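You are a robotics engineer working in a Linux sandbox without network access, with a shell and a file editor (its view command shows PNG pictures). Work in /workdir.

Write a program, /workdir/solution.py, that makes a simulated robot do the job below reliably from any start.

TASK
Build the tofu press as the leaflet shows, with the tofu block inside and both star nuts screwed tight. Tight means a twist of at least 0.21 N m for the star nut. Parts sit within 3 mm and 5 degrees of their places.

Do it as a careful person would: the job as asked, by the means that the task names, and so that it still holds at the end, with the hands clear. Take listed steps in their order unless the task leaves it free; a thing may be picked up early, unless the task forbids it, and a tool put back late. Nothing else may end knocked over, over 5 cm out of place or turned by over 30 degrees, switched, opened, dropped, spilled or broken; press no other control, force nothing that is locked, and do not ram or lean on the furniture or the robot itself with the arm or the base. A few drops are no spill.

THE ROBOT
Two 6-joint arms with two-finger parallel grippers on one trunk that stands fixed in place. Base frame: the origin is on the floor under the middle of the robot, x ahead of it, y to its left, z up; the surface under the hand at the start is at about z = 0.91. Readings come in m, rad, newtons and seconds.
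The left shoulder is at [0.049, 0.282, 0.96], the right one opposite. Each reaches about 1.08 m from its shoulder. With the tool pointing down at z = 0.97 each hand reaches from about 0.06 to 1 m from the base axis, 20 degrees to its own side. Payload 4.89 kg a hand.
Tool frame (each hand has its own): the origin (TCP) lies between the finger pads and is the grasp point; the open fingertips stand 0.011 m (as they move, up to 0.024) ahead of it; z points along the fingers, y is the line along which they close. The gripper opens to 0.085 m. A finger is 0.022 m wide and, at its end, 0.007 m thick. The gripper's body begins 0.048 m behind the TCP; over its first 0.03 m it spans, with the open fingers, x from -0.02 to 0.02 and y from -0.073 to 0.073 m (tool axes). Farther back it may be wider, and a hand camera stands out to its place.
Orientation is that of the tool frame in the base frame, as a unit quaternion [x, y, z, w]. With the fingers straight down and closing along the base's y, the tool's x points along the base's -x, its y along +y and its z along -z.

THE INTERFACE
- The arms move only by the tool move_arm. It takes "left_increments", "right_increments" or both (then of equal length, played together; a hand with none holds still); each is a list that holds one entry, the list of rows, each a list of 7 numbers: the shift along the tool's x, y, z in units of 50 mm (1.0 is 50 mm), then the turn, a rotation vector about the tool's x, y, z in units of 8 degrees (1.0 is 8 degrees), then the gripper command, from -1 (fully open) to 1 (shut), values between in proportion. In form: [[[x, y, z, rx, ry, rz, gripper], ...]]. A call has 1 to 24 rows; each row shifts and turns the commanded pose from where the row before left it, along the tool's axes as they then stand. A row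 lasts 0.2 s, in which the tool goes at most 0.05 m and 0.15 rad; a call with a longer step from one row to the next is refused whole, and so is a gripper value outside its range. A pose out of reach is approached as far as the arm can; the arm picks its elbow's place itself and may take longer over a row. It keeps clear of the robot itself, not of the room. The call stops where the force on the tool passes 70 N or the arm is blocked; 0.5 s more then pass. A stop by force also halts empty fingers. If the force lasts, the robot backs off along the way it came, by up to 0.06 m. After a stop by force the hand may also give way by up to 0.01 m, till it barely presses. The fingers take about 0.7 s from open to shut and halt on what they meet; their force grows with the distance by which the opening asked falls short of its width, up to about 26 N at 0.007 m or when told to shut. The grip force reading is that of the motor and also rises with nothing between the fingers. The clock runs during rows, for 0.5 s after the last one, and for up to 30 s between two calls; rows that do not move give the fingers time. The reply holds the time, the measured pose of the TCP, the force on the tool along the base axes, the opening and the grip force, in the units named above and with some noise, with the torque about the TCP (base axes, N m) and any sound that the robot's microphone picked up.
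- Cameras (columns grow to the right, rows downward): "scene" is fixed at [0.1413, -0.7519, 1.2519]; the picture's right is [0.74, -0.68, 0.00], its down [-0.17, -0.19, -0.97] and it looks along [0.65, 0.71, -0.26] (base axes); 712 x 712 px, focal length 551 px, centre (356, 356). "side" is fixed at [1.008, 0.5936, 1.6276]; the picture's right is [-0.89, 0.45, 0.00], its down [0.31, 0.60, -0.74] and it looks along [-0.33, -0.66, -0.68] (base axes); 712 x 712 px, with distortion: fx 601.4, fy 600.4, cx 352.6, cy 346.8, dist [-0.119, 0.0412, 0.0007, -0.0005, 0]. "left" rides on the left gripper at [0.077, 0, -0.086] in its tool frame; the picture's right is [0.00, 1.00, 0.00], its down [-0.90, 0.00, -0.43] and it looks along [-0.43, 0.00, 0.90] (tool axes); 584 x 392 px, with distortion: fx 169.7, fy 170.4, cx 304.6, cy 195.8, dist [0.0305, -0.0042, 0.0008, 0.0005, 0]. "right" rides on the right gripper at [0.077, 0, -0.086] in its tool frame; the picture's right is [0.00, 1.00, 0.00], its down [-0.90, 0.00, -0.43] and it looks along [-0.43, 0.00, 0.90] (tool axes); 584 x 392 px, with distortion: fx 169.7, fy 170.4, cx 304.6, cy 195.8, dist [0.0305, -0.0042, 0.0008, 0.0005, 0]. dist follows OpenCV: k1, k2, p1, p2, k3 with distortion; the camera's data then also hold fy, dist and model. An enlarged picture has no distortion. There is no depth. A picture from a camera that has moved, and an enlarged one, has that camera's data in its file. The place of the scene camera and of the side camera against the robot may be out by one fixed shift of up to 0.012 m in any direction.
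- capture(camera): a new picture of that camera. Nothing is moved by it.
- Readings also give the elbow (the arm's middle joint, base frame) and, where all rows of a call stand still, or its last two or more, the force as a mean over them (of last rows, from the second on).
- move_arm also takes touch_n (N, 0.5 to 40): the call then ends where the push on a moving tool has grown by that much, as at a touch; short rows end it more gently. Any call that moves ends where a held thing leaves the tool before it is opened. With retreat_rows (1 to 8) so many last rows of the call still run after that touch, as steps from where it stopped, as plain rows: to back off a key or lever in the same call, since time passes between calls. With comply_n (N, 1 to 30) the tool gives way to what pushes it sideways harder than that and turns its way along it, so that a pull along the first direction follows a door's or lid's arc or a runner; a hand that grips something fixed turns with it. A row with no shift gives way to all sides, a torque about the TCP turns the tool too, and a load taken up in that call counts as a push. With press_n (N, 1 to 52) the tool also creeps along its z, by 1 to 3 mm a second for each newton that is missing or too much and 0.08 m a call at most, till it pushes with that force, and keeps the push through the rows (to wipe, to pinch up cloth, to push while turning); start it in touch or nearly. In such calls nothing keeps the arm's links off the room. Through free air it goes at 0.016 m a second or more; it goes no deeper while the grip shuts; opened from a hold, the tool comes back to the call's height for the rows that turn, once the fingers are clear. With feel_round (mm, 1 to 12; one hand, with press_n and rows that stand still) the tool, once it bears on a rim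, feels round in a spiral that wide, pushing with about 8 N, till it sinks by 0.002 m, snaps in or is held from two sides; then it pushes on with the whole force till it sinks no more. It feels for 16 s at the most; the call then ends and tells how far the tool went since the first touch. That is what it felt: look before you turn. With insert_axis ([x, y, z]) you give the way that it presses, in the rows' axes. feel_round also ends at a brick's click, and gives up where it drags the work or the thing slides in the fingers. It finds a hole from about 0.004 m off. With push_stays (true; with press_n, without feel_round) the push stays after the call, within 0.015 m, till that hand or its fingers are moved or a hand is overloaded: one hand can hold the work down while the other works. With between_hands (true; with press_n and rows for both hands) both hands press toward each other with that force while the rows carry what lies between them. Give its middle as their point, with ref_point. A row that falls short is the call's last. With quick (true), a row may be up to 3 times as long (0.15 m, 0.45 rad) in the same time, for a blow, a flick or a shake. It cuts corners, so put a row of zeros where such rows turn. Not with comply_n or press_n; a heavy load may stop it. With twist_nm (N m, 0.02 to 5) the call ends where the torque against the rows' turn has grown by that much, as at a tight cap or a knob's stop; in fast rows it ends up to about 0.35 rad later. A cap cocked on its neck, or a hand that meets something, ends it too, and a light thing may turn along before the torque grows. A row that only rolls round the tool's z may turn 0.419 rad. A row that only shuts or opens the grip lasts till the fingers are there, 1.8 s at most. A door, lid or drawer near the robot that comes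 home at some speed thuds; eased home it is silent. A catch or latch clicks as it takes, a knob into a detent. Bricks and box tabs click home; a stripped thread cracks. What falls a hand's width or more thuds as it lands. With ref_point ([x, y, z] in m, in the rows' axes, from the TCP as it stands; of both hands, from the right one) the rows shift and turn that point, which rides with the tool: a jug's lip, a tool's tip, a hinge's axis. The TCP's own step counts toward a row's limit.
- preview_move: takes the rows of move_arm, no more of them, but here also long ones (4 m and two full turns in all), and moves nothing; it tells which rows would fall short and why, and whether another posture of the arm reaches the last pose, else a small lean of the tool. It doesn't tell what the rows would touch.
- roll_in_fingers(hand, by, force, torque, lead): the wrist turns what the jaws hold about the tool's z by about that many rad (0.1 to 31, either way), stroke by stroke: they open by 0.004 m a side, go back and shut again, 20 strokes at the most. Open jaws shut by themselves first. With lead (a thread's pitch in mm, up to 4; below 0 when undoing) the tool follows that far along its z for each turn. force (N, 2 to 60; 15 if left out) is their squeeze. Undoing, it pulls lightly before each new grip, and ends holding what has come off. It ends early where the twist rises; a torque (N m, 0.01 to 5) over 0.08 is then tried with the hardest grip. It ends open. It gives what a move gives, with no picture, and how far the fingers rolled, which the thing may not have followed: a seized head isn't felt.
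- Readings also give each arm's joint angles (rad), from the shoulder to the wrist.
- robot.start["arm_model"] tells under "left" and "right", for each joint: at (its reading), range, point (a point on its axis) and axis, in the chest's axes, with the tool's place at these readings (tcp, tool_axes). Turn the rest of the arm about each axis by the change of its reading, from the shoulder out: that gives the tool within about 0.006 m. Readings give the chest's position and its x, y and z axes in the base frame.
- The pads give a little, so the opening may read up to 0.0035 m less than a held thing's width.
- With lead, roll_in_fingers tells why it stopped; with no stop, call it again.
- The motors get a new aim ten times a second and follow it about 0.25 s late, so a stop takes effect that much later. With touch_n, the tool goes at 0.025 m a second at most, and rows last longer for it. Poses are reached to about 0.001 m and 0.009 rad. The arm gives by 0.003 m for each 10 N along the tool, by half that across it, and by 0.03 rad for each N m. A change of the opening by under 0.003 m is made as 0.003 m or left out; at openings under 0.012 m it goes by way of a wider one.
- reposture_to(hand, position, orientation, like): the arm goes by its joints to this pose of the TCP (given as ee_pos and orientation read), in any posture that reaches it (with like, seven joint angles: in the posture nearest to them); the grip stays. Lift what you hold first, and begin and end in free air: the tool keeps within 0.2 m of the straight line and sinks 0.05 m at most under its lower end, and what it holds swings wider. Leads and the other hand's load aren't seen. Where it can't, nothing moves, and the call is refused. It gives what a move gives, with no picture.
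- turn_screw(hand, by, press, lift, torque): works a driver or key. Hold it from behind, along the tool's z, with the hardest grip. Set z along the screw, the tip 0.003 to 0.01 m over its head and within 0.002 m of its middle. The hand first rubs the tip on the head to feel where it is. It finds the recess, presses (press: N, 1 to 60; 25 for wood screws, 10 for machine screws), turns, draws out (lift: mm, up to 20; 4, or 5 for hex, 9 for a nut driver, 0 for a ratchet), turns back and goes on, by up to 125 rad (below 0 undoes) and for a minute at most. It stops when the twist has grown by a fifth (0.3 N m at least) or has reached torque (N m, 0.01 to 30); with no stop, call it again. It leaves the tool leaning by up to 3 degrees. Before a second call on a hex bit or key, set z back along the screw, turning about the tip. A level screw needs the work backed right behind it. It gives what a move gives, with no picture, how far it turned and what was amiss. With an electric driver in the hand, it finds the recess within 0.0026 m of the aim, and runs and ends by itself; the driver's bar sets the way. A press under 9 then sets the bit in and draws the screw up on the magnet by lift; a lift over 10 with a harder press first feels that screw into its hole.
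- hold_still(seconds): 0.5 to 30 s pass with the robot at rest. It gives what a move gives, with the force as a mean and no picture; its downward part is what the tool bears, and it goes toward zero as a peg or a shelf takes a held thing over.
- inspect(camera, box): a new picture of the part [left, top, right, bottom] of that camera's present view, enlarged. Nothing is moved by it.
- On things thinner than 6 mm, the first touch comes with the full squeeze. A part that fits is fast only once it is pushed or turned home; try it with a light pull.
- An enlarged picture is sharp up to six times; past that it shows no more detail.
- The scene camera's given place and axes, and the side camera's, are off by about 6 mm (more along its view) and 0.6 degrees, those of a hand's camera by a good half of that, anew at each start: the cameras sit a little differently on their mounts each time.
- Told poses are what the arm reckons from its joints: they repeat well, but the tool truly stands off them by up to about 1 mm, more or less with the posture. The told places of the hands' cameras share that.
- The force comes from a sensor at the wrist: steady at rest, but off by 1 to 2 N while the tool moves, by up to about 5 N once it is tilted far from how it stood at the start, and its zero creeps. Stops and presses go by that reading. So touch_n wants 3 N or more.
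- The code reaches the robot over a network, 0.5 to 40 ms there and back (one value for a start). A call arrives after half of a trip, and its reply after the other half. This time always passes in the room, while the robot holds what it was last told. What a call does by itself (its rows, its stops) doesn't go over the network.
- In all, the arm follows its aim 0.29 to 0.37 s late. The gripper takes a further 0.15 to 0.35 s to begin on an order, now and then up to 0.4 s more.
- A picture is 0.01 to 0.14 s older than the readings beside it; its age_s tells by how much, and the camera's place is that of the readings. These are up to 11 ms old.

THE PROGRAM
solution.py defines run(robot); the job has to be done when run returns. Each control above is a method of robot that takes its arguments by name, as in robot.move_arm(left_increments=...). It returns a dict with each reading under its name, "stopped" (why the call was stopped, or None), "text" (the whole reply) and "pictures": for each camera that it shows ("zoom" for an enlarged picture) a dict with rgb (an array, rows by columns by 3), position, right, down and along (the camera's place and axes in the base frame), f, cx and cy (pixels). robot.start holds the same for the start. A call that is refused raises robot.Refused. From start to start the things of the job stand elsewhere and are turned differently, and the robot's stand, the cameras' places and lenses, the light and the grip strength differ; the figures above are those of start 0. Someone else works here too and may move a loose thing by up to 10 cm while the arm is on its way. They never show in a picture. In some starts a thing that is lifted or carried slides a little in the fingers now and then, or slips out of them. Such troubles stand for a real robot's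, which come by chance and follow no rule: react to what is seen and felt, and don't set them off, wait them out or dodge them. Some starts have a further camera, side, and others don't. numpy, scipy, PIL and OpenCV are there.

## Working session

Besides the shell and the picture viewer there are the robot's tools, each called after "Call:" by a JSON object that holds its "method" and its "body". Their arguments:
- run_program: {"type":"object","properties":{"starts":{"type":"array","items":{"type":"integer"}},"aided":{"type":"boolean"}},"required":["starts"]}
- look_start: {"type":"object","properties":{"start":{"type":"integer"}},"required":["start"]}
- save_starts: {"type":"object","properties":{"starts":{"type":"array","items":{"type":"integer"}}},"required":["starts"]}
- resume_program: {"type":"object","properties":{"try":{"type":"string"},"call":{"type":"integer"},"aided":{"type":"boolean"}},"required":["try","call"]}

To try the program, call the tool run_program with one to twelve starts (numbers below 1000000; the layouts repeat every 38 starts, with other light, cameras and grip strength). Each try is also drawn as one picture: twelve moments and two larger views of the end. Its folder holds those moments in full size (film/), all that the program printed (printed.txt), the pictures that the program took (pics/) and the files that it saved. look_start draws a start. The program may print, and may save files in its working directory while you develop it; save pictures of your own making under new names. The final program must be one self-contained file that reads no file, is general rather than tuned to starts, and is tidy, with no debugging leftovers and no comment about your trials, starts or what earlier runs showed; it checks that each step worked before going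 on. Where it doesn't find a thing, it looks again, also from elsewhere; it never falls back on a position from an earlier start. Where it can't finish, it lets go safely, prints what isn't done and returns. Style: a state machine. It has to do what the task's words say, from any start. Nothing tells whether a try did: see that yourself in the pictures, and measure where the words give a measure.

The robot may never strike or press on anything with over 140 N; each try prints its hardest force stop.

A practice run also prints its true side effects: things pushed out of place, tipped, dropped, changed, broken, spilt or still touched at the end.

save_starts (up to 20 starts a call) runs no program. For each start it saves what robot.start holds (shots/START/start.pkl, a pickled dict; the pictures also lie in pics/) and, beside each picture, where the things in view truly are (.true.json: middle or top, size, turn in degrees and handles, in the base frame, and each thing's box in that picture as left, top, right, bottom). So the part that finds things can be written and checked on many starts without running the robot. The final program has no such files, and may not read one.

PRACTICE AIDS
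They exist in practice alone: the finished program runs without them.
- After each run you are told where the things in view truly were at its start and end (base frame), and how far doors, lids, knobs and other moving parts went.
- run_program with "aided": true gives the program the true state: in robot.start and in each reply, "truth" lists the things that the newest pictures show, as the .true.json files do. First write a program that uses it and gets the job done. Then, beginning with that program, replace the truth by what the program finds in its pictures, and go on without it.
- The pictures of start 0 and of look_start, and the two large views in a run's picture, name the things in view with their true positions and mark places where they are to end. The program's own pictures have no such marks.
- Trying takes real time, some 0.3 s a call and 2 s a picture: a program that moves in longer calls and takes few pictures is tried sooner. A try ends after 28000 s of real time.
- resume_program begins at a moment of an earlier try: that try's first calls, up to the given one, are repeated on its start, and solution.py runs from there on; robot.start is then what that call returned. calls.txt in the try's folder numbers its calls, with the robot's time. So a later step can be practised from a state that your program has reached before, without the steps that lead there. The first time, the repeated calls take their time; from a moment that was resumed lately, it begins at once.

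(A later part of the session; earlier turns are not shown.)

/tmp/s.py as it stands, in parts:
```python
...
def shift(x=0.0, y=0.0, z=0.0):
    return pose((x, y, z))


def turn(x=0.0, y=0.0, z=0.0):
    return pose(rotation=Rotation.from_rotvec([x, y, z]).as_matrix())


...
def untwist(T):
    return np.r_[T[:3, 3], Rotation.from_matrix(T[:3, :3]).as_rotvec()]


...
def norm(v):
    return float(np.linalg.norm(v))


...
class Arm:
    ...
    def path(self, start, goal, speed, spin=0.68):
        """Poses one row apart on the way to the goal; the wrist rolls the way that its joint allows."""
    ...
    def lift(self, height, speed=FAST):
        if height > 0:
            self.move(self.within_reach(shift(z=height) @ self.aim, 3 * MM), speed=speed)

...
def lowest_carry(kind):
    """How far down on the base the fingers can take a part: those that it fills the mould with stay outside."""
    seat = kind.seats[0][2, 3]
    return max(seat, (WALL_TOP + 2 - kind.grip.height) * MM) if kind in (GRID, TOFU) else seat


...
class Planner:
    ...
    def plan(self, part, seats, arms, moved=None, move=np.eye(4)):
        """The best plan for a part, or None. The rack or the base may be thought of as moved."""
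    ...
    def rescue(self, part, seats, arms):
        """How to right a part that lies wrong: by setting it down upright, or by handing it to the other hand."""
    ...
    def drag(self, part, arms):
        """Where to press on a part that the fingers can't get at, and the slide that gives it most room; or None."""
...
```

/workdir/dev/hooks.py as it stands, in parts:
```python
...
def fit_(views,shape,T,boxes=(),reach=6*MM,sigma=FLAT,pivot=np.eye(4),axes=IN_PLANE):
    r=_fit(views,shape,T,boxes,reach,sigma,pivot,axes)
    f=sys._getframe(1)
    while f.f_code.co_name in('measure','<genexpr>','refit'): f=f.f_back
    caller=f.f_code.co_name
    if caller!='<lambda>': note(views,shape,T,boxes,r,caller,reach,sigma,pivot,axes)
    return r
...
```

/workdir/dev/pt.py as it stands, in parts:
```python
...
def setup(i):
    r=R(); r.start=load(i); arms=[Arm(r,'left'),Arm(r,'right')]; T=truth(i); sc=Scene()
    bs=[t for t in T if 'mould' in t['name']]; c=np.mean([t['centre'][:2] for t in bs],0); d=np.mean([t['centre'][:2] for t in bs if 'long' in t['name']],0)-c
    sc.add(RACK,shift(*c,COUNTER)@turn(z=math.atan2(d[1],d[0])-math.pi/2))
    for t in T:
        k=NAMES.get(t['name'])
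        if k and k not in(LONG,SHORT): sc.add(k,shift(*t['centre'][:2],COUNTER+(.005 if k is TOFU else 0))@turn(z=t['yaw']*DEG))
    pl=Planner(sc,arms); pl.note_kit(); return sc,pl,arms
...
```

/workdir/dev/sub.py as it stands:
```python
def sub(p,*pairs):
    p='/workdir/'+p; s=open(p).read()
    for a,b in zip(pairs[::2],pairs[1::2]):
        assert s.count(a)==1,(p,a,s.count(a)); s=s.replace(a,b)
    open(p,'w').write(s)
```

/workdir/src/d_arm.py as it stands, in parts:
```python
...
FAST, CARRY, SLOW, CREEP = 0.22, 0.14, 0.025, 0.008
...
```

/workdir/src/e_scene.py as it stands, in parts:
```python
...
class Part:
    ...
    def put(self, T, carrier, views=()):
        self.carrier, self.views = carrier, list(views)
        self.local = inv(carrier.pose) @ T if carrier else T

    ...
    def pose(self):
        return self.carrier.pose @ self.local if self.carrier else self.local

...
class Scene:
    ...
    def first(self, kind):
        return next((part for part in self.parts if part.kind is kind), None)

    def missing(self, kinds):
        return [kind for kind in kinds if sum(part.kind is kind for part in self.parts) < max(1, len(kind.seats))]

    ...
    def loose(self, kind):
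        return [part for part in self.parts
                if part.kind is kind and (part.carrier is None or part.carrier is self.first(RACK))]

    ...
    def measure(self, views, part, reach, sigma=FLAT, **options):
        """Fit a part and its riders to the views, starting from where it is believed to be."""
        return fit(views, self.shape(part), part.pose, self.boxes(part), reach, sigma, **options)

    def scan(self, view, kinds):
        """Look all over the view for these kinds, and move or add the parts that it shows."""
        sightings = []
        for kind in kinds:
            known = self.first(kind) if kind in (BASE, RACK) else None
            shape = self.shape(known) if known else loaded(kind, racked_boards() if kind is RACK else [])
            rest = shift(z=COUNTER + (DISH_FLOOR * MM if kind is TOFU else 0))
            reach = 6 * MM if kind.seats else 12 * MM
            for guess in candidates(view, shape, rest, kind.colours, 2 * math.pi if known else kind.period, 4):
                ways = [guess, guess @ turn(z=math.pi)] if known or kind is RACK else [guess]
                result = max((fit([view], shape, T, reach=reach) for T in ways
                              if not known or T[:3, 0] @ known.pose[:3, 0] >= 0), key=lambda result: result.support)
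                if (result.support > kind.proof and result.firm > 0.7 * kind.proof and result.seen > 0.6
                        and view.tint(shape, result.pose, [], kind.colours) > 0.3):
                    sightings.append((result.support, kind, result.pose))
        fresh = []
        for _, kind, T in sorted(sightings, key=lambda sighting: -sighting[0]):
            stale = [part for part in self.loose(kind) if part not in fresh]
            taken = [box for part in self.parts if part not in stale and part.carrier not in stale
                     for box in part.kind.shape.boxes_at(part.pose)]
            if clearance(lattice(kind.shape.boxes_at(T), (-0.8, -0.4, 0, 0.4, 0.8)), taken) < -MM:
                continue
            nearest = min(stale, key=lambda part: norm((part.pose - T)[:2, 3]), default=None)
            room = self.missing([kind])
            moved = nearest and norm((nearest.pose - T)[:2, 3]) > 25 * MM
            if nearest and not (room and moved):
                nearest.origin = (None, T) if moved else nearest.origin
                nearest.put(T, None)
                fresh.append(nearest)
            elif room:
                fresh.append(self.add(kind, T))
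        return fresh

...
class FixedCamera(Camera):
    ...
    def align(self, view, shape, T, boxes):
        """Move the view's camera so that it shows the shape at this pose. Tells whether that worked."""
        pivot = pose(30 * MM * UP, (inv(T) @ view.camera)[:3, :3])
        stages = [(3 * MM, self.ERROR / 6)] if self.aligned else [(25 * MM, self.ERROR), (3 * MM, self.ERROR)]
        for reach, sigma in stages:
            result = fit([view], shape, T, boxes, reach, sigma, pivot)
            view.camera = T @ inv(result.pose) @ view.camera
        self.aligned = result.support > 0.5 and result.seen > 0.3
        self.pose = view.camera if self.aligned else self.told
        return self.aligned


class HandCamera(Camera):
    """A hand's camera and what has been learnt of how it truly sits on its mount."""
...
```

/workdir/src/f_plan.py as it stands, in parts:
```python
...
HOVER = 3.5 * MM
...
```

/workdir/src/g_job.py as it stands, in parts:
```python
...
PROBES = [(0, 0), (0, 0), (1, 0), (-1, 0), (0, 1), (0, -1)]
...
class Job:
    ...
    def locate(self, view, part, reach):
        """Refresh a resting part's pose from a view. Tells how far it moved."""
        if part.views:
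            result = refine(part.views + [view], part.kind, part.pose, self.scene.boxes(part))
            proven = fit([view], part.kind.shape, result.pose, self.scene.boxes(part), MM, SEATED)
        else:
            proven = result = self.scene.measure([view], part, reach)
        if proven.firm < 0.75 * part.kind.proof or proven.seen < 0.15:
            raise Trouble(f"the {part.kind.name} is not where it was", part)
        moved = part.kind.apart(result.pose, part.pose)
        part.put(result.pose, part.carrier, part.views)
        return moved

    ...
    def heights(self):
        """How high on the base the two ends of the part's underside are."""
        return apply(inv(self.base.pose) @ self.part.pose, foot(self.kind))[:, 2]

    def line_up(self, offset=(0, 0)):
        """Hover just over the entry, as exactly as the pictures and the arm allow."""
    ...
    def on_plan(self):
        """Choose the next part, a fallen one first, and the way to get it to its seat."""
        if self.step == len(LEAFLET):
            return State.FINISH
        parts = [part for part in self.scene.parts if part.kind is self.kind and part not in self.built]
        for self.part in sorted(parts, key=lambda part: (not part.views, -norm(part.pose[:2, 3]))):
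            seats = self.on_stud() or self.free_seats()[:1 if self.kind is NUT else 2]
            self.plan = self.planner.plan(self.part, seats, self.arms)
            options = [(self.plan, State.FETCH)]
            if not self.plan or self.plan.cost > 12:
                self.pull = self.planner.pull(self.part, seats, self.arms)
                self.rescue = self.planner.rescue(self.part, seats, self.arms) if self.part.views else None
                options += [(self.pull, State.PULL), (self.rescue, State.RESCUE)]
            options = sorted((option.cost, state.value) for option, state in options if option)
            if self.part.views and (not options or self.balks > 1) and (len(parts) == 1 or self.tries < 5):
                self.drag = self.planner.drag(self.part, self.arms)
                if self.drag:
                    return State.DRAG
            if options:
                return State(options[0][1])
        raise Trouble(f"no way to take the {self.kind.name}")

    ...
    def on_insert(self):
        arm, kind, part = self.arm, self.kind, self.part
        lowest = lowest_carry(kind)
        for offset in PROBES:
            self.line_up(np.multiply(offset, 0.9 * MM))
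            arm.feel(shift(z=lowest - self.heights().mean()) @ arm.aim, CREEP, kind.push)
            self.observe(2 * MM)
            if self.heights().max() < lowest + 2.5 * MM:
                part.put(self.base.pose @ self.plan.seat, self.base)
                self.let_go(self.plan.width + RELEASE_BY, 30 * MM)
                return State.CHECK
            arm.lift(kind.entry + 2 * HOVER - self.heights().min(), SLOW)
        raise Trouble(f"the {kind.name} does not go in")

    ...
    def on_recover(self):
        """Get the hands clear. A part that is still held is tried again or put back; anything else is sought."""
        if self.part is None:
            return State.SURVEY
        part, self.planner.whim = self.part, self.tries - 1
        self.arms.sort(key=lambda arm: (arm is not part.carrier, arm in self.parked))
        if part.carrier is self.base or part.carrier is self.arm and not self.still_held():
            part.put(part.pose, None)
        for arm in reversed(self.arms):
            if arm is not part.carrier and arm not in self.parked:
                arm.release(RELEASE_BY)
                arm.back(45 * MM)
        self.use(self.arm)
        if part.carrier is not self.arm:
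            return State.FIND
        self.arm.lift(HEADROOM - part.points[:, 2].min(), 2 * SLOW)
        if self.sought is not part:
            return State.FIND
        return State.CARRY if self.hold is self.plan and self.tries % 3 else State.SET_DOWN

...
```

View /workdir/viz/m.png

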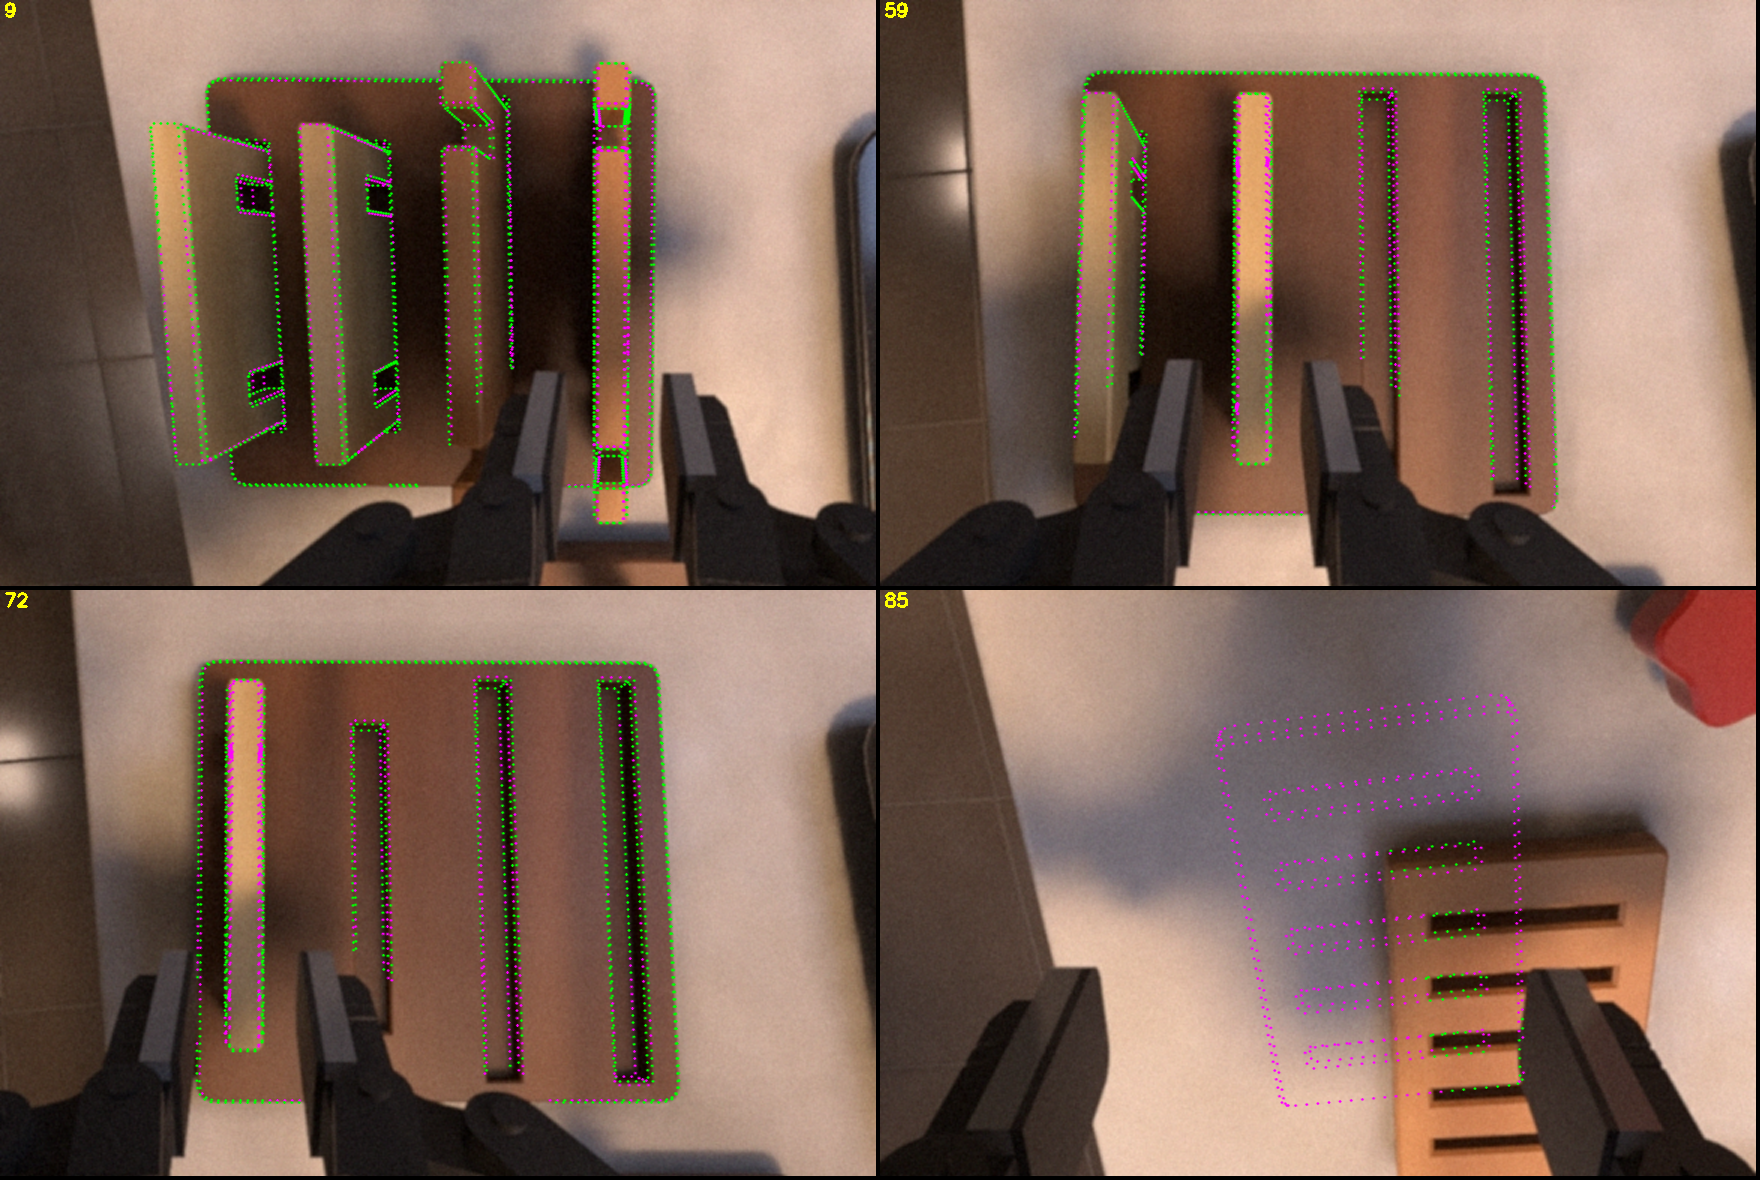

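```bash
cd /workdir; python - <<'EOF'
import sys; sys.path.insert(0,'dev')
from sub import sub
sub('src/e_scene.py','''            stale = [part for part in self.loose(kind) if part not in fresh]
''','''            ways = {part: norm((part.pose - T)[:2, 3]) for part in self.loose(kind) if part not in fresh}
            stale = [part for part, way in ways.items() if way < 25 * MM or self.gone(view, part)]
''','''            nearest = min(stale, key=lambda part: norm((part.pose - T)[:2, 3]), default=None)
            room = self.missing([kind])
            moved = nearest and norm((nearest.pose - T)[:2, 3]) > 25 * MM
            if nearest and not (room and moved):
                nearest.origin = (None, T) if moved else nearest.origin
                nearest.put(T, None)
                fresh.append(nearest)
            elif room:
''','''            if stale:
                nearest = min(stale, key=ways.get)
                nearest.origin = nearest.origin if ways[nearest] < 25 * MM else (None, T)
                nearest.put(T, None)
                fresh.append(nearest)
            elif self.missing([kind]):
''','''    def scan(self, view, kinds):
''','''    def gone(self, view, part):
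        """Whether the view shows the place of a part, and the part is not there."""
        result = self.measure([view], part, 6 * MM)
        return result.seen > 0.3 and result.firm < 0.75 * part.kind.proof

    def scan(self, view, kinds):
''','''        pivot = pose(30 * MM * UP, (inv(T) @ view.camera)[:3, :3])
        stages = [(3 * MM, self.ERROR / 6)] if self.aligned else [(25 * MM, self.ERROR), (3 * MM, self.ERROR)]
        for reach, sigma in stages:
            result = fit([view], shape, T, boxes, reach, sigma, pivot)
            view.camera = T @ inv(result.pose) @ view.camera
        self.aligned = result.support > 0.5 and result.seen > 0.3
''','''        pivot = pose(30 * MM * UP, (inv(T) @ view.camera)[:3, :3])
        if self.aligned:
            result = fit([view], shape, T, boxes, 3 * MM, self.ERROR / 6, pivot)
        else:
            starts = [shift(*view.camera[:3, 2] * depth * MM) @ T for depth in (-12, 0, 12)]
            rough = [fit([view], shape, start, boxes, 25 * MM, self.ERROR, pivot).pose for start in starts]
            result = max((fit([view], shape, start, boxes, 3 * MM, self.ERROR, pivot) for start in rough),
                         key=lambda result: result.support)
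        view.camera = T @ inv(result.pose) @ view.camera
        self.aligned = result.support > 0.5 and result.seen > 0.3
''')
sub('src/g_job.py','''        if proven.firm < 0.75 * part.kind.proof or proven.seen < 0.15:
''','''        if proven.firm < (0.5 if part.carrier else 0.75) * part.kind.proof or proven.seen < 0.15:
''','''self.planner.rescue(self.part, seats, self.arms) if self.part.views else None
''','''None if self.part.carrier else self.planner.rescue(self.part, seats, self.arms)
''','''            if self.part.views and (not options or self.balks > 1) and (len(parts) == 1 or self.tries < 5):
''','''            if not self.part.carrier and (not options or self.balks > 1) and (len(parts) == 1 or self.tries < 5):
''','''        arm, kind, part = self.arm, self.kind, self.part
        lowest = lowest_carry(kind)
        for offset in PROBES:
            self.line_up(np.multiply(offset, 0.9 * MM))
''','''        """Lower the part by touch. If it tips because one end has caught, try again toward the other end."""
        arm, kind, part = self.arm, self.kind, self.part
        lowest, along = lowest_carry(kind), 0.0
        for probe in PROBES:
            self.line_up(np.multiply(probe, 0.9 * MM) + [along, 0])
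''','''            if self.heights().max() < lowest + 2.5 * MM:
''','''            rear, front = self.heights()
            if max(rear, front) < lowest + 2.5 * MM:
''','''            arm.lift(kind.entry + 2 * HOVER - self.heights().min(), SLOW)
''','''            if abs(rear - front) > 2 * MM:
                along += math.copysign(1.2 * MM, rear - front)
            arm.lift(kind.entry + 2 * HOVER - min(rear, front), SLOW)
''','''        part, self.planner.whim = self.part, self.tries - 1
''','''        part, self.planner.whim, self.watcher.aligned = self.part, self.tries - 1, False
''')
EOF
sed -i "s/if caller!='<lambda>': note/if caller not in('<lambda>','gone'): note/; s/in('measure','<genexpr>','refit')/in('measure','<genexpr>','<listcomp>','refit')/" dev/hooks.py
cat > dev/t.py <<'EOF'
from pt import *
sc,pl,arms=setup(64); part=sc.first(GRID); part.put(shift(.507,-.186,COUNTER)@turn(z=78*DEG),None); seats=GRID.seats
t0=time.time(); print(pl.plan(part,seats,arms)); r=pl.rescue(part,seats,arms); print(r and (r.cost,r.first.width,untwist(r.first.tool)/MM,r.second),time.time()-t0); d=pl.drag(part,arms); print(d and d.step)
EOF
ls shots | tr '\n' ' '; sed -i 's/setup(64)/setup(64%38)/' dev/t.py; python dev/t.py
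```

```text
0 1 10 11 12 13 14 15 16 17 18 19 2 20 21 22 23 24 25 26 27 28 29 3 30 31 32 33 34 35 36 37 4 5 6 7 8 9 None
(np.float64(3.0), 0.055, array([-3.00000000e+01,  0.00000000e+00,  2.07072363e+01,  3.14159265e+03,
        1.92367069e-13,  1.92367069e-13]), None) 2.3028564453125
[0.03 0.   0.  ]
```

Call:
{"method": "run_program", "body": {"starts": [66,67,68,69,70,71,72,73,74,75,76,77], "aided": true}}

```text
start 66: the program ran to its end; ended at 835 s after 302 calls; force stops 0; side effects: none; picture: runs/045_start66/film.png
truly, at the start (base frame, m): press base middle [0.752, 0.156, 0.967], turned -141.0 degrees; long mould board middle [0.918, 0.348, 0.943], turned -137.0 degrees; short mould board middle [0.858, 0.413, 0.94], turned -137.0 degrees; long mould board middle [0.948, 0.316, 0.943], turned -137.0 degrees; short mould board middle [0.888, 0.381, 0.94], turned -137.0 degrees; drain grid middle [0.571, -0.117, 0.914], turned 58.0 degrees; tofu block middle [0.547, 0.081, 0.931], turned -148.0 degrees; pressing lid middle [0.639, 0.014, 0.926], turned -148.0 degrees; press bar middle [0.654, 0.233, 0.917], turned 59.0 degrees; star nut middle [0.418, -0.036, 0.921], turned -93.0 degrees; star nut middle [0.515, -0.046, 0.921], turned 108.0 degrees; tofu dish middle [0.547, 0.081, 0.915], turned -148.0 degrees
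truly, at the end (base frame, m): press base middle [0.75, 0.156, 0.967], turned -141.0 degrees; long mould board middle [0.728, 0.182, 0.952], turned -141.0 degrees; short mould board middle [0.71, 0.124, 0.955], turned 129.0 degrees; long mould board middle [0.771, 0.129, 0.952], turned -141.0 degrees; short mould board middle [0.788, 0.188, 0.955], turned 129.0 degrees; drain grid middle [0.75, 0.156, 0.934], turned 39.0 degrees; tofu block middle [0.75, 0.157, 0.955], turned -141.0 degrees; pressing lid middle [0.75, 0.156, 0.988], turned -141.0 degrees; press bar middle [0.75, 0.156, 1.011], turned 39.0 degrees; star nut middle [0.683, 0.102, 1.029], turned -11.0 degrees; star nut middle [0.817, 0.21, 1.029], turned 171.0 degrees
truly, parts that move: kitchen scale tare button slides from 0 (shut) to 2 (open) mm: -0 at the start, -0 to -0 on the way, -0 at the end
carry: stopped in row 18 (left hand): the held thing left the tool; the commanded pose is now the measured one
fetch: stopped in row 5 (left hand): the held thing left the tool; the commanded pose is now the measured one
The press is built.

start 67: the program ran to its end; ended at 716 s after 275 calls; force stops 0; side effects: none; picture: runs/045_start67/film.png
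truly, at the start (base frame, m): press base middle [0.722, 0.091, 0.967], turned -134.0 degrees; long mould board middle [0.937, 0.252, 0.943], turned -141.0 degrees; short mould board middle [0.882, 0.321, 0.94], turned -141.0 degrees; long mould board middle [0.965, 0.218, 0.943], turned -141.0 degrees; short mould board middle [0.91, 0.287, 0.94], turned -141.0 degrees; drain grid middle [0.557, -0.179, 0.914], turned -167.0 degrees; tofu block middle [0.527, 0.017, 0.931], turned -141.0 degrees; pressing lid middle [0.632, -0.078, 0.926], turned -89.0 degrees; press bar middle [0.667, 0.176, 0.917], turned -139.0 degrees; star nut middle [0.475, -0.138, 0.921], turned -52.0 degrees; star nut middle [0.402, -0.071, 0.921], turned 141.0 degrees; tofu dish middle [0.527, 0.017, 0.915], turned -141.0 degrees
truly, at the end (base frame, m): press base middle [0.722, 0.091, 0.967], turned -134.0 degrees; long mould board middle [0.697, 0.115, 0.952], turned -134.0 degrees; short mould board middle [0.686, 0.056, 0.955], turned 136.0 degrees; long mould board middle [0.746, 0.068, 0.952], turned -134.0 degrees; short mould board middle [0.756, 0.128, 0.955], turned 136.0 degrees; drain grid middle [0.722, 0.091, 0.934], turned -134.0 degrees; tofu block middle [0.722, 0.091, 0.955], turned -135.0 degrees; pressing lid middle [0.721, 0.091, 0.988], turned -134.0 degrees; press bar middle [0.721, 0.091, 1.011], turned -134.0 degrees; star nut middle [0.782, 0.153, 1.029], turned 2.0 degrees; star nut middle [0.662, 0.029, 1.029], turned 179.0 degrees
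truly, parts that move: kitchen scale tare button slides from 0 (shut) to 2 (open) mm: -0 at the start, -0 to -0 on the way, -0 at the end
The press is built.

start 68: the program ran to its end; ended at 867 s after 302 calls; force stops 0; side effects: none; picture: runs/045_start68/film.png
truly, at the start (base frame, m): press base middle [0.705, -0.107, 0.967], turned -130.0 degrees; long mould board middle [0.894, 0.097, 0.943], turned -120.0 degrees; short mould board middle [0.818, 0.141, 0.94], turned -120.0 degrees; long mould board middle [0.932, 0.075, 0.943], turned -120.0 degrees; short mould board middle [0.856, 0.119, 0.94], turned -120.0 degrees; drain grid middle [0.526, -0.35, 0.914], turned -76.0 degrees; tofu block middle [0.512, -0.184, 0.931], turned -146.0 degrees; pressing lid middle [0.606, -0.266, 0.926], turned 99.0 degrees; press bar middle [0.638, 0.016, 0.917], turned -145.0 degrees; star nut middle [0.436, -0.3, 0.921], turned -152.0 degrees; star nut middle [0.41, -0.225, 0.921], turned 170.0 degrees; tofu dish middle [0.512, -0.184, 0.915], turned -146.0 degrees
truly, at the end (base frame, m): press base middle [0.705, -0.108, 0.967], turned -131.0 degrees; long mould board middle [0.678, -0.085, 0.952], turned -131.0 degrees; short mould board middle [0.671, -0.146, 0.955], turned 139.0 degrees; long mould board middle [0.73, -0.13, 0.952], turned -131.0 degrees; short mould board middle [0.736, -0.069, 0.955], turned 139.0 degrees; drain grid middle [0.705, -0.108, 0.934], turned -131.0 degrees; tofu block middle [0.704, -0.108, 0.955], turned -130.0 degrees; pressing lid middle [0.704, -0.108, 0.988], turned 49.0 degrees; press bar middle [0.704, -0.108, 1.011], turned -131.0 degrees; star nut middle [0.761, -0.042, 1.029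], turned -107.0 degrees; star nut middle [0.649, -0.173, 1.029], turned -114.0 degrees
truly, parts that move: kitchen scale tare button slides from 0 (shut) to 2 (open) mm: -0 at the start, -0 to -0 on the way, -0 at the end
carry: stopped in row 19 (right hand): the held thing left the tool; the commanded pose is now the measured one
The press is built.

start 69: the program ran to its end; ended at 1020 s after 336 calls; force stops 0; side effects: none; picture: runs/045_start69/film.png
truly, at the start (base frame, m): press base middle [0.636, -0.052, 0.967], turned -134.0 degrees; long mould board middle [0.804, 0.145, 0.943], turned -147.0 degrees; short mould board middle [0.757, 0.219, 0.94], turned -147.0 degrees; long mould board middle [0.828, 0.108, 0.943], turned -147.0 degrees; short mould board middle [0.781, 0.182, 0.94], turned -147.0 degrees; drain grid middle [0.468, -0.251, 0.914], turned -133.0 degrees; tofu block middle [0.408, -0.101, 0.931], turned -144.0 degrees; pressing lid middle [0.539, -0.192, 0.926], turned 129.0 degrees; press bar middle [0.56, 0.07, 0.917], turned -129.0 degrees; star nut middle [0.443, -0.342, 0.921], turned 60.0 degrees; star nut middle [0.369, -0.214, 0.921], turned 60.0 degrees; tofu dish middle [0.408, -0.101, 0.915], turned -144.0 degrees; board rack middle [0.793, 0.164, 0.916], turned -147.0 degrees; trivet middle [0.601, -0.361, 0.919], turned -135.0 degrees; measuring jug middle [0.764, -0.198, 0.982], turned -105.0 degrees
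truly, at the end (base frame, m): press base middle [0.635, -0.052, 0.967], turned -133.0 degrees; long mould board middle [0.61, -0.028, 0.952], turned -133.0 degrees; short mould board middle [0.599, -0.088, 0.955], turned 137.0 degrees; long mould board middle [0.659, -0.075, 0.952], turned -133.0 degrees; short mould board middle [0.669, -0.015, 0.955], turned 136.0 degrees; drain grid middle [0.634, -0.052, 0.934], turned -134.0 degrees; tofu block middle [0.635, -0.052, 0.955], turned -133.0 degrees; pressing lid middle [0.635, -0.052, 0.988], turned -133.0 degrees; press bar middle [0.634, -0.052, 1.011], turned -134.0 degrees; star nut middle [0.694, 0.011, 1.029], turned 125.0 degrees; star nut middle [0.576, -0.114, 1.029], turned 124.0 degrees
truly, parts that move: kitchen scale tare button slides from 0 (shut) to 2 (open) mm: -0 at the start, -0 to -0 on the way, -0 at the end
fetch: the tofu gave way in the fingers
fetch: the tofu is not where it was
fetch: the tofu is not where it was
fetch: the tofu is not where it was
fetch: the tofu is not where it was
The press is built.

start 70: the program ran to its end; ended at 788 s after 287 calls; force stops 0; side effects: none; picture: runs/045_start70/film.png
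truly, at the start (base frame, m): press base middle [0.713, 0.048, 0.967], turned -135.0 degrees; long mould board middle [0.86, 0.222, 0.943], turned -139.0 degrees; short mould board middle [0.801, 0.288, 0.94], turned -139.0 degrees; long mould board middle [0.889, 0.189, 0.943], turned -139.0 degrees; short mould board middle [0.831, 0.255, 0.94], turned -139.0 degrees; drain grid middle [0.522, -0.219, 0.914], turned 61.0 degrees; tofu block middle [0.49, -0.031, 0.931], turned -134.0 degrees; pressing lid middle [0.577, -0.081, 0.926], turned -124.0 degrees; press bar middle [0.624, 0.107, 0.917], turned -139.0 degrees; star nut middle [0.476, -0.157, 0.921], turned 54.0 degrees; star nut middle [0.384, -0.134, 0.921], turned -104.0 degrees; tofu dish middle [0.49, -0.031, 0.915], turned -134.0 degrees; trivet middle [0.672, -0.29, 0.919], turned -135.0 degrees
truly, at the end (base frame, m): press base middle [0.712, 0.049, 0.967], turned -136.0 degrees; long mould board middle [0.688, 0.074, 0.952], turned -136.0 degrees; short mould board middle [0.675, 0.014, 0.955], turned 134.0 degrees; long mould board middle [0.735, 0.025, 0.952], turned -136.0 degrees; short mould board middle [0.747, 0.084, 0.955], turned 134.0 degrees; drain grid middle [0.712, 0.049, 0.934], turned 44.0 degrees; tofu block middle [0.711, 0.049, 0.955], turned -136.0 degrees; pressing lid middle [0.712, 0.049, 0.988], turned -135.0 degrees; press bar middle [0.711, 0.049, 1.011], turned -136.0 degrees; star nut middle [0.773, 0.109, 1.029], turned 121.0 degrees; star nut middle [0.65, -0.011, 1.029], turned -57.0 degrees
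truly, parts that move: kitchen scale tare button slides from 0 (shut) to 2 (open) mm: -0 at the start, -0 to -0 on the way, -0 at the end; dial turns from 0 (shut) to 355 (open) degrees: 0 at the start, 0 to 0 on the way, 0 at the end
carry: stopped in row 6 (left hand): the held thing left the tool; the commanded pose is now the measured one
The press is built.

start 71: the program ran to its end; ended at 728 s after 279 calls; force stops 0; side effects: none; picture: runs/045_start71/film.png
truly, at the start (base frame, m): press base middle [0.608, -0.014, 0.967], turned 46.0 degrees; long mould board middle [0.755, 0.133, 0.943], turned -133.0 degrees; short mould board middle [0.691, 0.194, 0.94], turned -133.0 degrees; long mould board middle [0.787, 0.103, 0.943], turned -133.0 degrees; short mould board middle [0.723, 0.164, 0.94], turned -133.0 degrees; drain grid middle [0.391, -0.247, 0.914], turned -151.0 degrees; tofu block middle [0.395, -0.04, 0.931], turned -131.0 degrees; pressing lid middle [0.462, -0.141, 0.926], turned -37.0 degrees; press bar middle [0.515, 0.108, 0.917], turned -135.0 degrees; star nut middle [0.357, -0.146, 0.921], turned 142.0 degrees; star nut middle [0.291, -0.166, 0.921], turned 150.0 degrees; trivet middle [0.566, -0.325, 0.919], turned -135.0 degrees; measuring jug middle [0.728, -0.162, 0.982], turned -105.0 degrees; tofu dish middle [0.395, -0.04, 0.915], turned -131.0 degrees; board rack middle [0.739, 0.149, 0.916], turned -133.0 degrees; press leaflet middle [0.803, -0.423, 1.043], turned -135.0 degrees
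truly, at the end (base frame, m): press base middle [0.608, -0.012, 0.967], turned 46.0 degrees; long mould board middle [0.584, 0.012, 0.952], turned -134.0 degrees; short mould board middle [0.573, -0.047, 0.955], turned 136.0 degrees; long mould board middle [0.632, -0.035, 0.952], turned -134.0 degrees; short mould board middle [0.643, 0.025, 0.955], turned 135.0 degrees; drain grid middle [0.608, -0.011, 0.934], turned -134.0 degrees; tofu block middle [0.608, -0.011, 0.955], turned -134.0 degrees; pressing lid middle [0.607, -0.011, 0.988], turned 46.0 degrees; press bar middle [0.608, -0.012, 1.011], turned -135.0 degrees; star nut middle [0.668, 0.05, 1.029], turned -118.0 degrees; star nut middle [0.548, -0.073, 1.029], turned -114.0 degrees
truly, parts that move: kitchen scale tare button slides from 0 (shut) to 2 (open) mm: -0 at the start, -0 to -0 on the way, -0 at the end; dial turns from 0 (shut) to 355 (open) degrees: 0 at the start, 0 to 0 on the way, 0 at the end
The press is built.

start 72: the program ran to its end; ended at 693 s after 259 calls; force stops 0; side effects: none; picture: runs/045_start72/film.png
truly, at the start (base frame, m): press base middle [0.701, -0.093, 0.967], turned -133.0 degrees; long mould board middle [0.883, 0.076, 0.943], turned -138.0 degrees; short mould board middle [0.825, 0.142, 0.94], turned -138.0 degrees; long mould board middle [0.912, 0.043, 0.943], turned -138.0 degrees; short mould board middle [0.854, 0.109, 0.94], turned -138.0 degrees; drain grid middle [0.506, -0.368, 0.914], turned -124.0 degrees; tofu block middle [0.521, -0.179, 0.931], turned -152.0 degrees; pressing lid middle [0.607, -0.245, 0.926], turned -147.0 degrees; press bar middle [0.637, 0.009, 0.917], turned -126.0 degrees;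 star nut middle [0.376, -0.271, 0.921], turned 8.0 degrees; star nut middle [0.427, -0.306, 0.921], turned -121.0 degrees; tofu dish middle [0.521, -0.179, 0.915], turned -152.0 degrees; trivet middle [0.672, -0.431, 0.919], turned -135.0 degrees; measuring jug middle [0.834, -0.269, 0.982], turned -105.0 degrees
truly, at the end (base frame, m): press base middle [0.701, -0.093, 0.967], turned -133.0 degrees; long mould board middle [0.676, -0.069, 0.952], turned -133.0 degrees; short mould board middle [0.666, -0.129, 0.955], turned 136.0 degrees; long mould board middle [0.726, -0.116, 0.952], turned -133.0 degrees; short mould board middle [0.735, -0.056, 0.955], turned 136.0 degrees; drain grid middle [0.701, -0.093, 0.934], turned -134.0 degrees; tofu block middle [0.702, -0.093, 0.955], turned -133.0 degrees; pressing lid middle [0.702, -0.093, 0.988], turned -133.0 degrees; press bar middle [0.701, -0.093, 1.011], turned -133.0 degrees; star nut middle [0.642, -0.156, 1.029], turned 66.0 degrees; star nut middle [0.76, -0.03, 1.029], turned -55.0 degrees
truly, parts that move: kitchen scale tare button slides from 0 (shut) to 2 (open) mm: -0 at the start, -0 to -0 on the way, -0 at the end
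The press is built.

start 73: the program ran to its end; ended at 870 s after 314 calls; force stops 0; side effects: none; picture: runs/045_start73/film.png
truly, at the start (base frame, m): press base middle [0.745, 0.088, 0.967], turned -131.0 degrees; long mould board middle [0.92, 0.257, 0.943], turned -137.0 degrees; short mould board middle [0.86, 0.322, 0.94], turned -137.0 degrees; long mould board middle [0.95, 0.225, 0.943], turned -137.0 degrees; short mould board middle [0.89, 0.289, 0.94], turned -137.0 degrees; drain grid middle [0.526, -0.183, 0.914], turned 139.0 degrees; tofu block middle [0.508, -0.029, 0.931], turned -128.0 degrees; pressing lid middle [0.636, -0.051, 0.926], turned -151.0 degrees; press bar middle [0.677, 0.192, 0.917], turned 58.0 degrees; star nut middle [0.392, -0.073, 0.921], turned -13.0 degrees; star nut middle [0.588, -0.147, 0.921], turned 148.0 degrees; tofu dish middle [0.508, -0.029, 0.915], turned -128.0 degrees; trivet middle [0.707, -0.255, 0.919], turned -135.0 degrees
truly, at the end (base frame, m): press base middle [0.747, 0.086, 0.967], turned -133.0 degrees; long mould board middle [0.722, 0.11, 0.952], turned -133.0 degrees; short mould board middle [0.781, 0.124, 0.955], turned 137.0 degrees; long mould board middle [0.772, 0.064, 0.952], turned -133.0 degrees; short mould board middle [0.713, 0.05, 0.955], turned -43.0 degrees; drain grid middle [0.747, 0.087, 0.934], turned 47.0 degrees; tofu block middle [0.747, 0.087, 0.955], turned -133.0 degrees; pressing lid middle [0.747, 0.086, 0.988], turned -133.0 degrees; press bar middle [0.747, 0.086, 1.011], turned 47.0 degrees; star nut middle [0.689, 0.023, 1.029], turned 63.0 degrees; star nut middle [0.806, 0.149, 1.029], turned -117.0 degrees
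truly, parts that move: kitchen scale tare button slides from 0 (shut) to 2 (open) mm: -0 at the start, -0 to -0 on the way, -0 at the end
carry: stopped in row 24 (left hand): the held thing left the tool; the commanded pose is now the measured one
carry: stopped in row 19 (left hand): the held thing left the tool; the commanded pose is now the measured one
The press is built.

start 74: the program ran to its end; ended at 783 s after 292 calls; force stops 0; side effects: none; picture: runs/045_start74/film.png
truly, at the start (base frame, m): press base middle [0.769, 0.062, 0.967], turned -134.0 degrees; long mould board middle [0.914, 0.22, 0.943], turned -135.0 degrees; short mould board middle [0.851, 0.282, 0.94], turned -135.0 degrees; long mould board middle [0.945, 0.189, 0.943], turned -135.0 degrees; short mould board middle [0.883, 0.251, 0.94], turned -135.0 degrees; drain grid middle [0.56, -0.2, 0.914], turned -10.0 degrees; tofu block middle [0.594, -0.042, 0.931], turned -142.0 degrees; pressing lid middle [0.682, -0.143, 0.926], turned -123.0 degrees; press bar middle [0.69, 0.157, 0.917], turned -137.0 degrees; star nut middle [0.472, -0.15, 0.921], turned -31.0 degrees; star nut middle [0.488, -0.088, 0.921], turned -139.0 degrees; tofu dish middle [0.594, -0.042, 0.915], turned -142.0 degrees; trivet middle [0.742, -0.29, 0.919], turned -135.0 degrees
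truly, at the end (base frame, m): press base middle [0.77, 0.063, 0.967], turned -134.0 degrees; long mould board middle [0.745, 0.087, 0.952], turned -134.0 degrees; short mould board middle [0.735, 0.028, 0.955], turned 136.0 degrees; long mould board middle [0.794, 0.04, 0.952], turned -134.0 degrees; short mould board middle [0.805, 0.1, 0.955], turned 136.0 degrees; drain grid middle [0.77, 0.064, 0.934], turned 45.0 degrees; tofu block middle [0.77, 0.063, 0.955], turned -134.0 degrees; pressing lid middle [0.77, 0.063, 0.988], turned -134.0 degrees; press bar middle [0.769, 0.062, 1.011], turned -134.0 degrees; star nut middle [0.71, 0.001, 1.029], turned 65.0 degrees; star nut middle [0.829, 0.125, 1.029], turned -56.0 degrees
truly, parts that move: kitchen scale tare button slides from 0 (shut) to 2 (open) mm: -0 at the start, -0 to -0 on the way, -0 at the end
fetch: the fingers missed the lid
The press is built.

start 75: the program ran to its end; ended at 1382 s after 455 calls; force stops 0; side effects: none; picture: runs/045_start75/film.png
truly, at the start (base frame, m): press base middle [0.748, -0.075, 0.967], turned -132.0 degrees; long mould board middle [0.925, 0.152, 0.943], turned -113.0 degrees; short mould board middle [0.844, 0.187, 0.94], turned -113.0 degrees; long mould board middle [0.965, 0.135, 0.943], turned -113.0 degrees; short mould board middle [0.884, 0.17, 0.94], turned -113.0 degrees; drain grid middle [0.535, -0.345, 0.914], turned -75.0 degrees; tofu block middle [0.528, -0.134, 0.931], turned -129.0 degrees; pressing lid middle [0.618, -0.243, 0.926], turned 180.0 degrees; press bar middle [0.64, 0.016, 0.917], turned -143.0 degrees; star nut middle [0.434, -0.191, 0.921], turned -100.0 degrees; star nut middle [0.476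, -0.242, 0.921], turned 101.0 degrees; tofu dish middle [0.528, -0.134, 0.915], turned -129.0 degrees
truly, at the end (base frame, m): press base middle [0.748, -0.075, 0.967], turned -132.0 degrees; long mould board middle [0.774, -0.098, 0.952], turned -132.0 degrees; short mould board middle [0.715, -0.112, 0.955], turned 138.0 degrees; long mould board middle [0.723, -0.052, 0.952], turned -132.0 degrees; short mould board middle [0.783, -0.037, 0.955], turned 138.0 degrees; drain grid middle [0.749, -0.074, 0.934], turned -132.0 degrees; tofu block middle [0.749, -0.074, 0.955], turned -132.0 degrees; pressing lid middle [0.748, -0.074, 0.988], turned -132.0 degrees; press bar middle [0.748, -0.075, 1.011], turned -132.0 degrees; star nut middle [0.434, -0.191, 0.921], turned -100.0 degrees; star nut middle [0.476, -0.241, 0.921], turned -79.0 degrees
truly, parts that move: kitchen scale tare button slides from 0 (shut) to 2 (open) mm: -0 at the start, -0 to -0 on the way, -0 at the end
rescue: the star nut is not where it was
Not done: star nut, star nut

start 76: the program ran to its end; ended at 1426 s after 480 calls; force stops 0; side effects: none; picture: runs/045_start76/film.png
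truly, at the start (base frame, m): press base middle [0.752, -0.055, 0.967], turned -142.0 degrees; long mould board middle [0.916, 0.116, 0.943], turned -143.0 degrees; short mould board middle [0.863, 0.186, 0.94], turned -143.0 degrees; long mould board middle [0.942, 0.081, 0.943], turned -143.0 degrees; short mould board middle [0.89, 0.151, 0.94], turned -143.0 degrees; drain grid middle [0.546, -0.325, 0.914], turned -71.0 degrees; tofu block middle [0.534, -0.16, 0.931], turned -112.0 degrees; pressing lid middle [0.628, -0.234, 0.926], turned 133.0 degrees; press bar middle [0.634, 0.017, 0.917], turned -130.0 degrees; star nut middle [0.464, -0.27, 0.921], turned -90.0 degrees; star nut middle [0.393, -0.21, 0.921], turned 48.0 degrees; tofu dish middle [0.534, -0.16, 0.915], turned -112.0 degrees; trivet middle [0.707, -0.396, 0.919], turned -135.0 degrees; measuring jug middle [0.87, -0.233, 0.982], turned -105.0 degrees
truly, at the end (base frame, m): press base middle [0.752, -0.055, 0.967], turned -142.0 degrees; long mould board middle [0.731, -0.028, 0.952], turned -142.0 degrees; short mould board middle [0.712, -0.086, 0.955], turned 128.0 degrees; long mould board middle [0.773, -0.082, 0.952], turned -142.0 degrees; short mould board middle [0.792, -0.025, 0.955], turned 128.0 degrees; drain grid middle [0.752, -0.055, 0.934], turned 39.0 degrees; tofu block middle [0.753, -0.056, 0.955], turned -142.0 degrees; pressing lid middle [0.752, -0.055, 0.988], turned -142.0 degrees; press bar middle [0.752, -0.055, 1.011], turned -142.0 degrees; star nut middle [0.465, -0.271, 0.921], turned -30.0 degrees; star nut middle [0.393, -0.21, 0.921], turned 48.0 degrees
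truly, parts that move: kitchen scale tare button slides from 0 (shut) to 2 (open) mm: -0 at the start, -0 to -0 on the way, -0 at the end
Not done: star nut, star nut

start 77: the program ran to its end; ended at 810 s after 287 calls; force stops 0; side effects: none; picture: runs/045_start77/film.png
truly, at the start (base frame, m): press base middle [0.69, 0.046, 0.967], turned -140.0 degrees; long mould board middle [0.846, 0.215, 0.943], turned -153.0 degrees; short mould board middle [0.806, 0.294, 0.94], turned -153.0 degrees; long mould board middle [0.865, 0.176, 0.943], turned -153.0 degrees; short mould board middle [0.826, 0.254, 0.94], turned -153.0 degrees; drain grid middle [0.436, -0.17, 0.914], turned -174.0 degrees; tofu block middle [0.489, -0.037, 0.931], turned -120.0 degrees; pressing lid middle [0.606, -0.131, 0.926], turned 58.0 degrees; press bar middle [0.603, 0.106, 0.917], turned -134.0 degrees; star nut middle [0.367, -0.106, 0.921], turned 61.0 degrees; star nut middle [0.549, -0.207, 0.921], turned -153.0 degrees; tofu dish middle [0.489, -0.037, 0.915], turned -120.0 degrees; trivet middle [0.672, -0.29, 0.919], turned -135.0 degrees; measuring jug middle [0.834, -0.127, 0.982], turned -105.0 degrees
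truly, at the end (base frame, m): press base middle [0.69, 0.046, 0.967], turned -140.0 degrees; long mould board middle [0.668, 0.073, 0.952], turned -140.0 degrees; short mould board middle [0.65, 0.015, 0.955], turned 129.0 degrees; long mould board middle [0.711, 0.02, 0.952], turned -140.0 degrees; short mould board middle [0.728, 0.079, 0.955], turned 129.0 degrees; drain grid middle [0.69, 0.046, 0.934], turned -141.0 degrees; tofu block middle [0.691, 0.047, 0.955], turned -140.0 degrees; pressing lid middle [0.69, 0.047, 0.988], turned 40.0 degrees; press bar middle [0.689, 0.047, 1.011], turned -140.0 degrees; star nut middle [0.623, -0.009, 1.029], turned 118.0 degrees; star nut middle [0.756, 0.101, 1.029], turned -59.0 degrees
truly, parts that move: kitchen scale tare button slides from 0 (shut) to 2 (open) mm: -0 at the start, -0 to -0 on the way, -0 at the end
fetch: the lid is not where it was
The press is built.
```

```bash
cd /workdir; grep -B14 -A75 "tofu gave way" runs/045_start69/log.txt | grep -v " scan [bdlsr]" | cut -c1-200
```

```text
[143] == CHECK step 4 left sim 274.9 real 552 cpu 44
[145]      v53 watch base r5 sup 0.70 firm 0.69 seen 0.93 d [ 0.4   0.27  0.37 -0.04 -0.17  0.  ] 
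[145]      v54 align base r3 sup 0.69 firm 0.62 seen 0.96 d [-0.26 -0.22  0.13  0.    0.02  0.04] 
[145]      v53+54 on_check drain grid r1 sup 0.71 firm 0.72 seen 0.44 d [-0.99  0.57 -0.73 -0.14 -0.33 -0.29] 
[145]      v53+54 on_check drain grid r10 sup 0.71 firm 0.71 seen 0.44 d [-2.08  0.22 -2.96 -0.65  0.67 -0.65] 
[145]      truth drain grid off [-0.61 -0.16 -0.87] {'yaw': -134.0, 'tilt': 0} yaw believed 46.7
[145] == PLAN step 5 left sim 274.9 real 557 cpu 45
[145]    plan tofu left cost 1.8 tool [ 0.   0.  35.8] tilt 0 seat [ 0.  0. 29.]
[145] == FETCH step 5 left sim 274.9 real 557 cpu 45
[147]      v55 locate tofu r12 sup 0.77 firm 0.75 seen 1.00 d [-0.44  0.54  0.   -0.    0.    0.36] 
[149]      feel False short [ 0.37  0.44 -0.2 ] F [0.5 0.2 0.1] M [-0.01  0.07  0.01]
[151]      grip 52.8 gap 0.0525 0.0
[152]    ! move_arm stopped in row 1 (left hand): the held thing left the tool; the commanded pose is now the measured one {} lF [0.4, -0.2, -0.9] gap 0.0472
[152]      grip 46.5 gap 0.0472 0.7
[152] PRINT fetch: the tofu gave way in the fingers
[152] == RECOVER step 5 left sim 286.9 real 577 cpu 45
[153]      grip 53.2 gap 0.0531 0.0
[154] == FIND step 5 left sim 290.1 real 581 cpu 46
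[161]    search tofu worth 0.73 at [0.408, -0.1, 0.931] tilt 1 truth tofu block [ 0.11 -0.87 -0.37] 0
[161]      v57+58+59 search tofu r0 sup 0.73 firm 0.00 seen 0.00 d [-0. -0.  0. -0. -0. -0.] 
[161] == PLAN step 5 left sim 320.8 real 671 cpu 86
[161]    plan tofu left cost 1.8 tool [ 0.   0.  35.8] tilt 0 seat [ 0.  0. 29.]
[161] == FETCH step 5 left sim 320.8 real 671 cpu 86
[164]      v60 locate tofu r12 sup 0.42 firm 0.27 seen 1.00 d [-0.24  0.65 -0.    0.    0.    0.65] 
[164] PRINT fetch: the tofu is not where it was
[164] == RECOVER step 5 left sim 349.6 real 701 cpu 86
[165]      grip 64.0 gap 0.064 0.0
[166] == FIND step 5 left sim 352.6 real 704 cpu 86
[173]    search tofu worth 0.70 at [0.408, -0.1, 0.931] tilt 2 truth tofu block [ 0.2  -0.99 -0.16] 0
[173]      v61+62+63 search tofu r0 sup 0.70 firm 0.00 seen 0.00 d [ 0.  0.  0. -0. -0.  0.] 
[173] == PLAN step 5 left sim 381.7 real 809 cpu 129
[173]    plan tofu left cost 2.8 tool [ 0.   0.  35.8] tilt 0 seat [ 0.  0. 29.]
[173] == FETCH step 5 left sim 381.7 real 809 cpu 129
[176]      v64 locate tofu r12 sup 0.43 firm 0.27 seen 1.00 d [-0.18  0.52 -0.    0.   -0.    0.73] 
[176] PRINT fetch: the tofu is not where it was
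[176] == RECOVER step 5 left sim 414.1 real 844 cpu 129
[177]      grip 64.0 gap 0.064 0.1
[178] == FIND step 5 left sim 417.0 real 847 cpu 130
```

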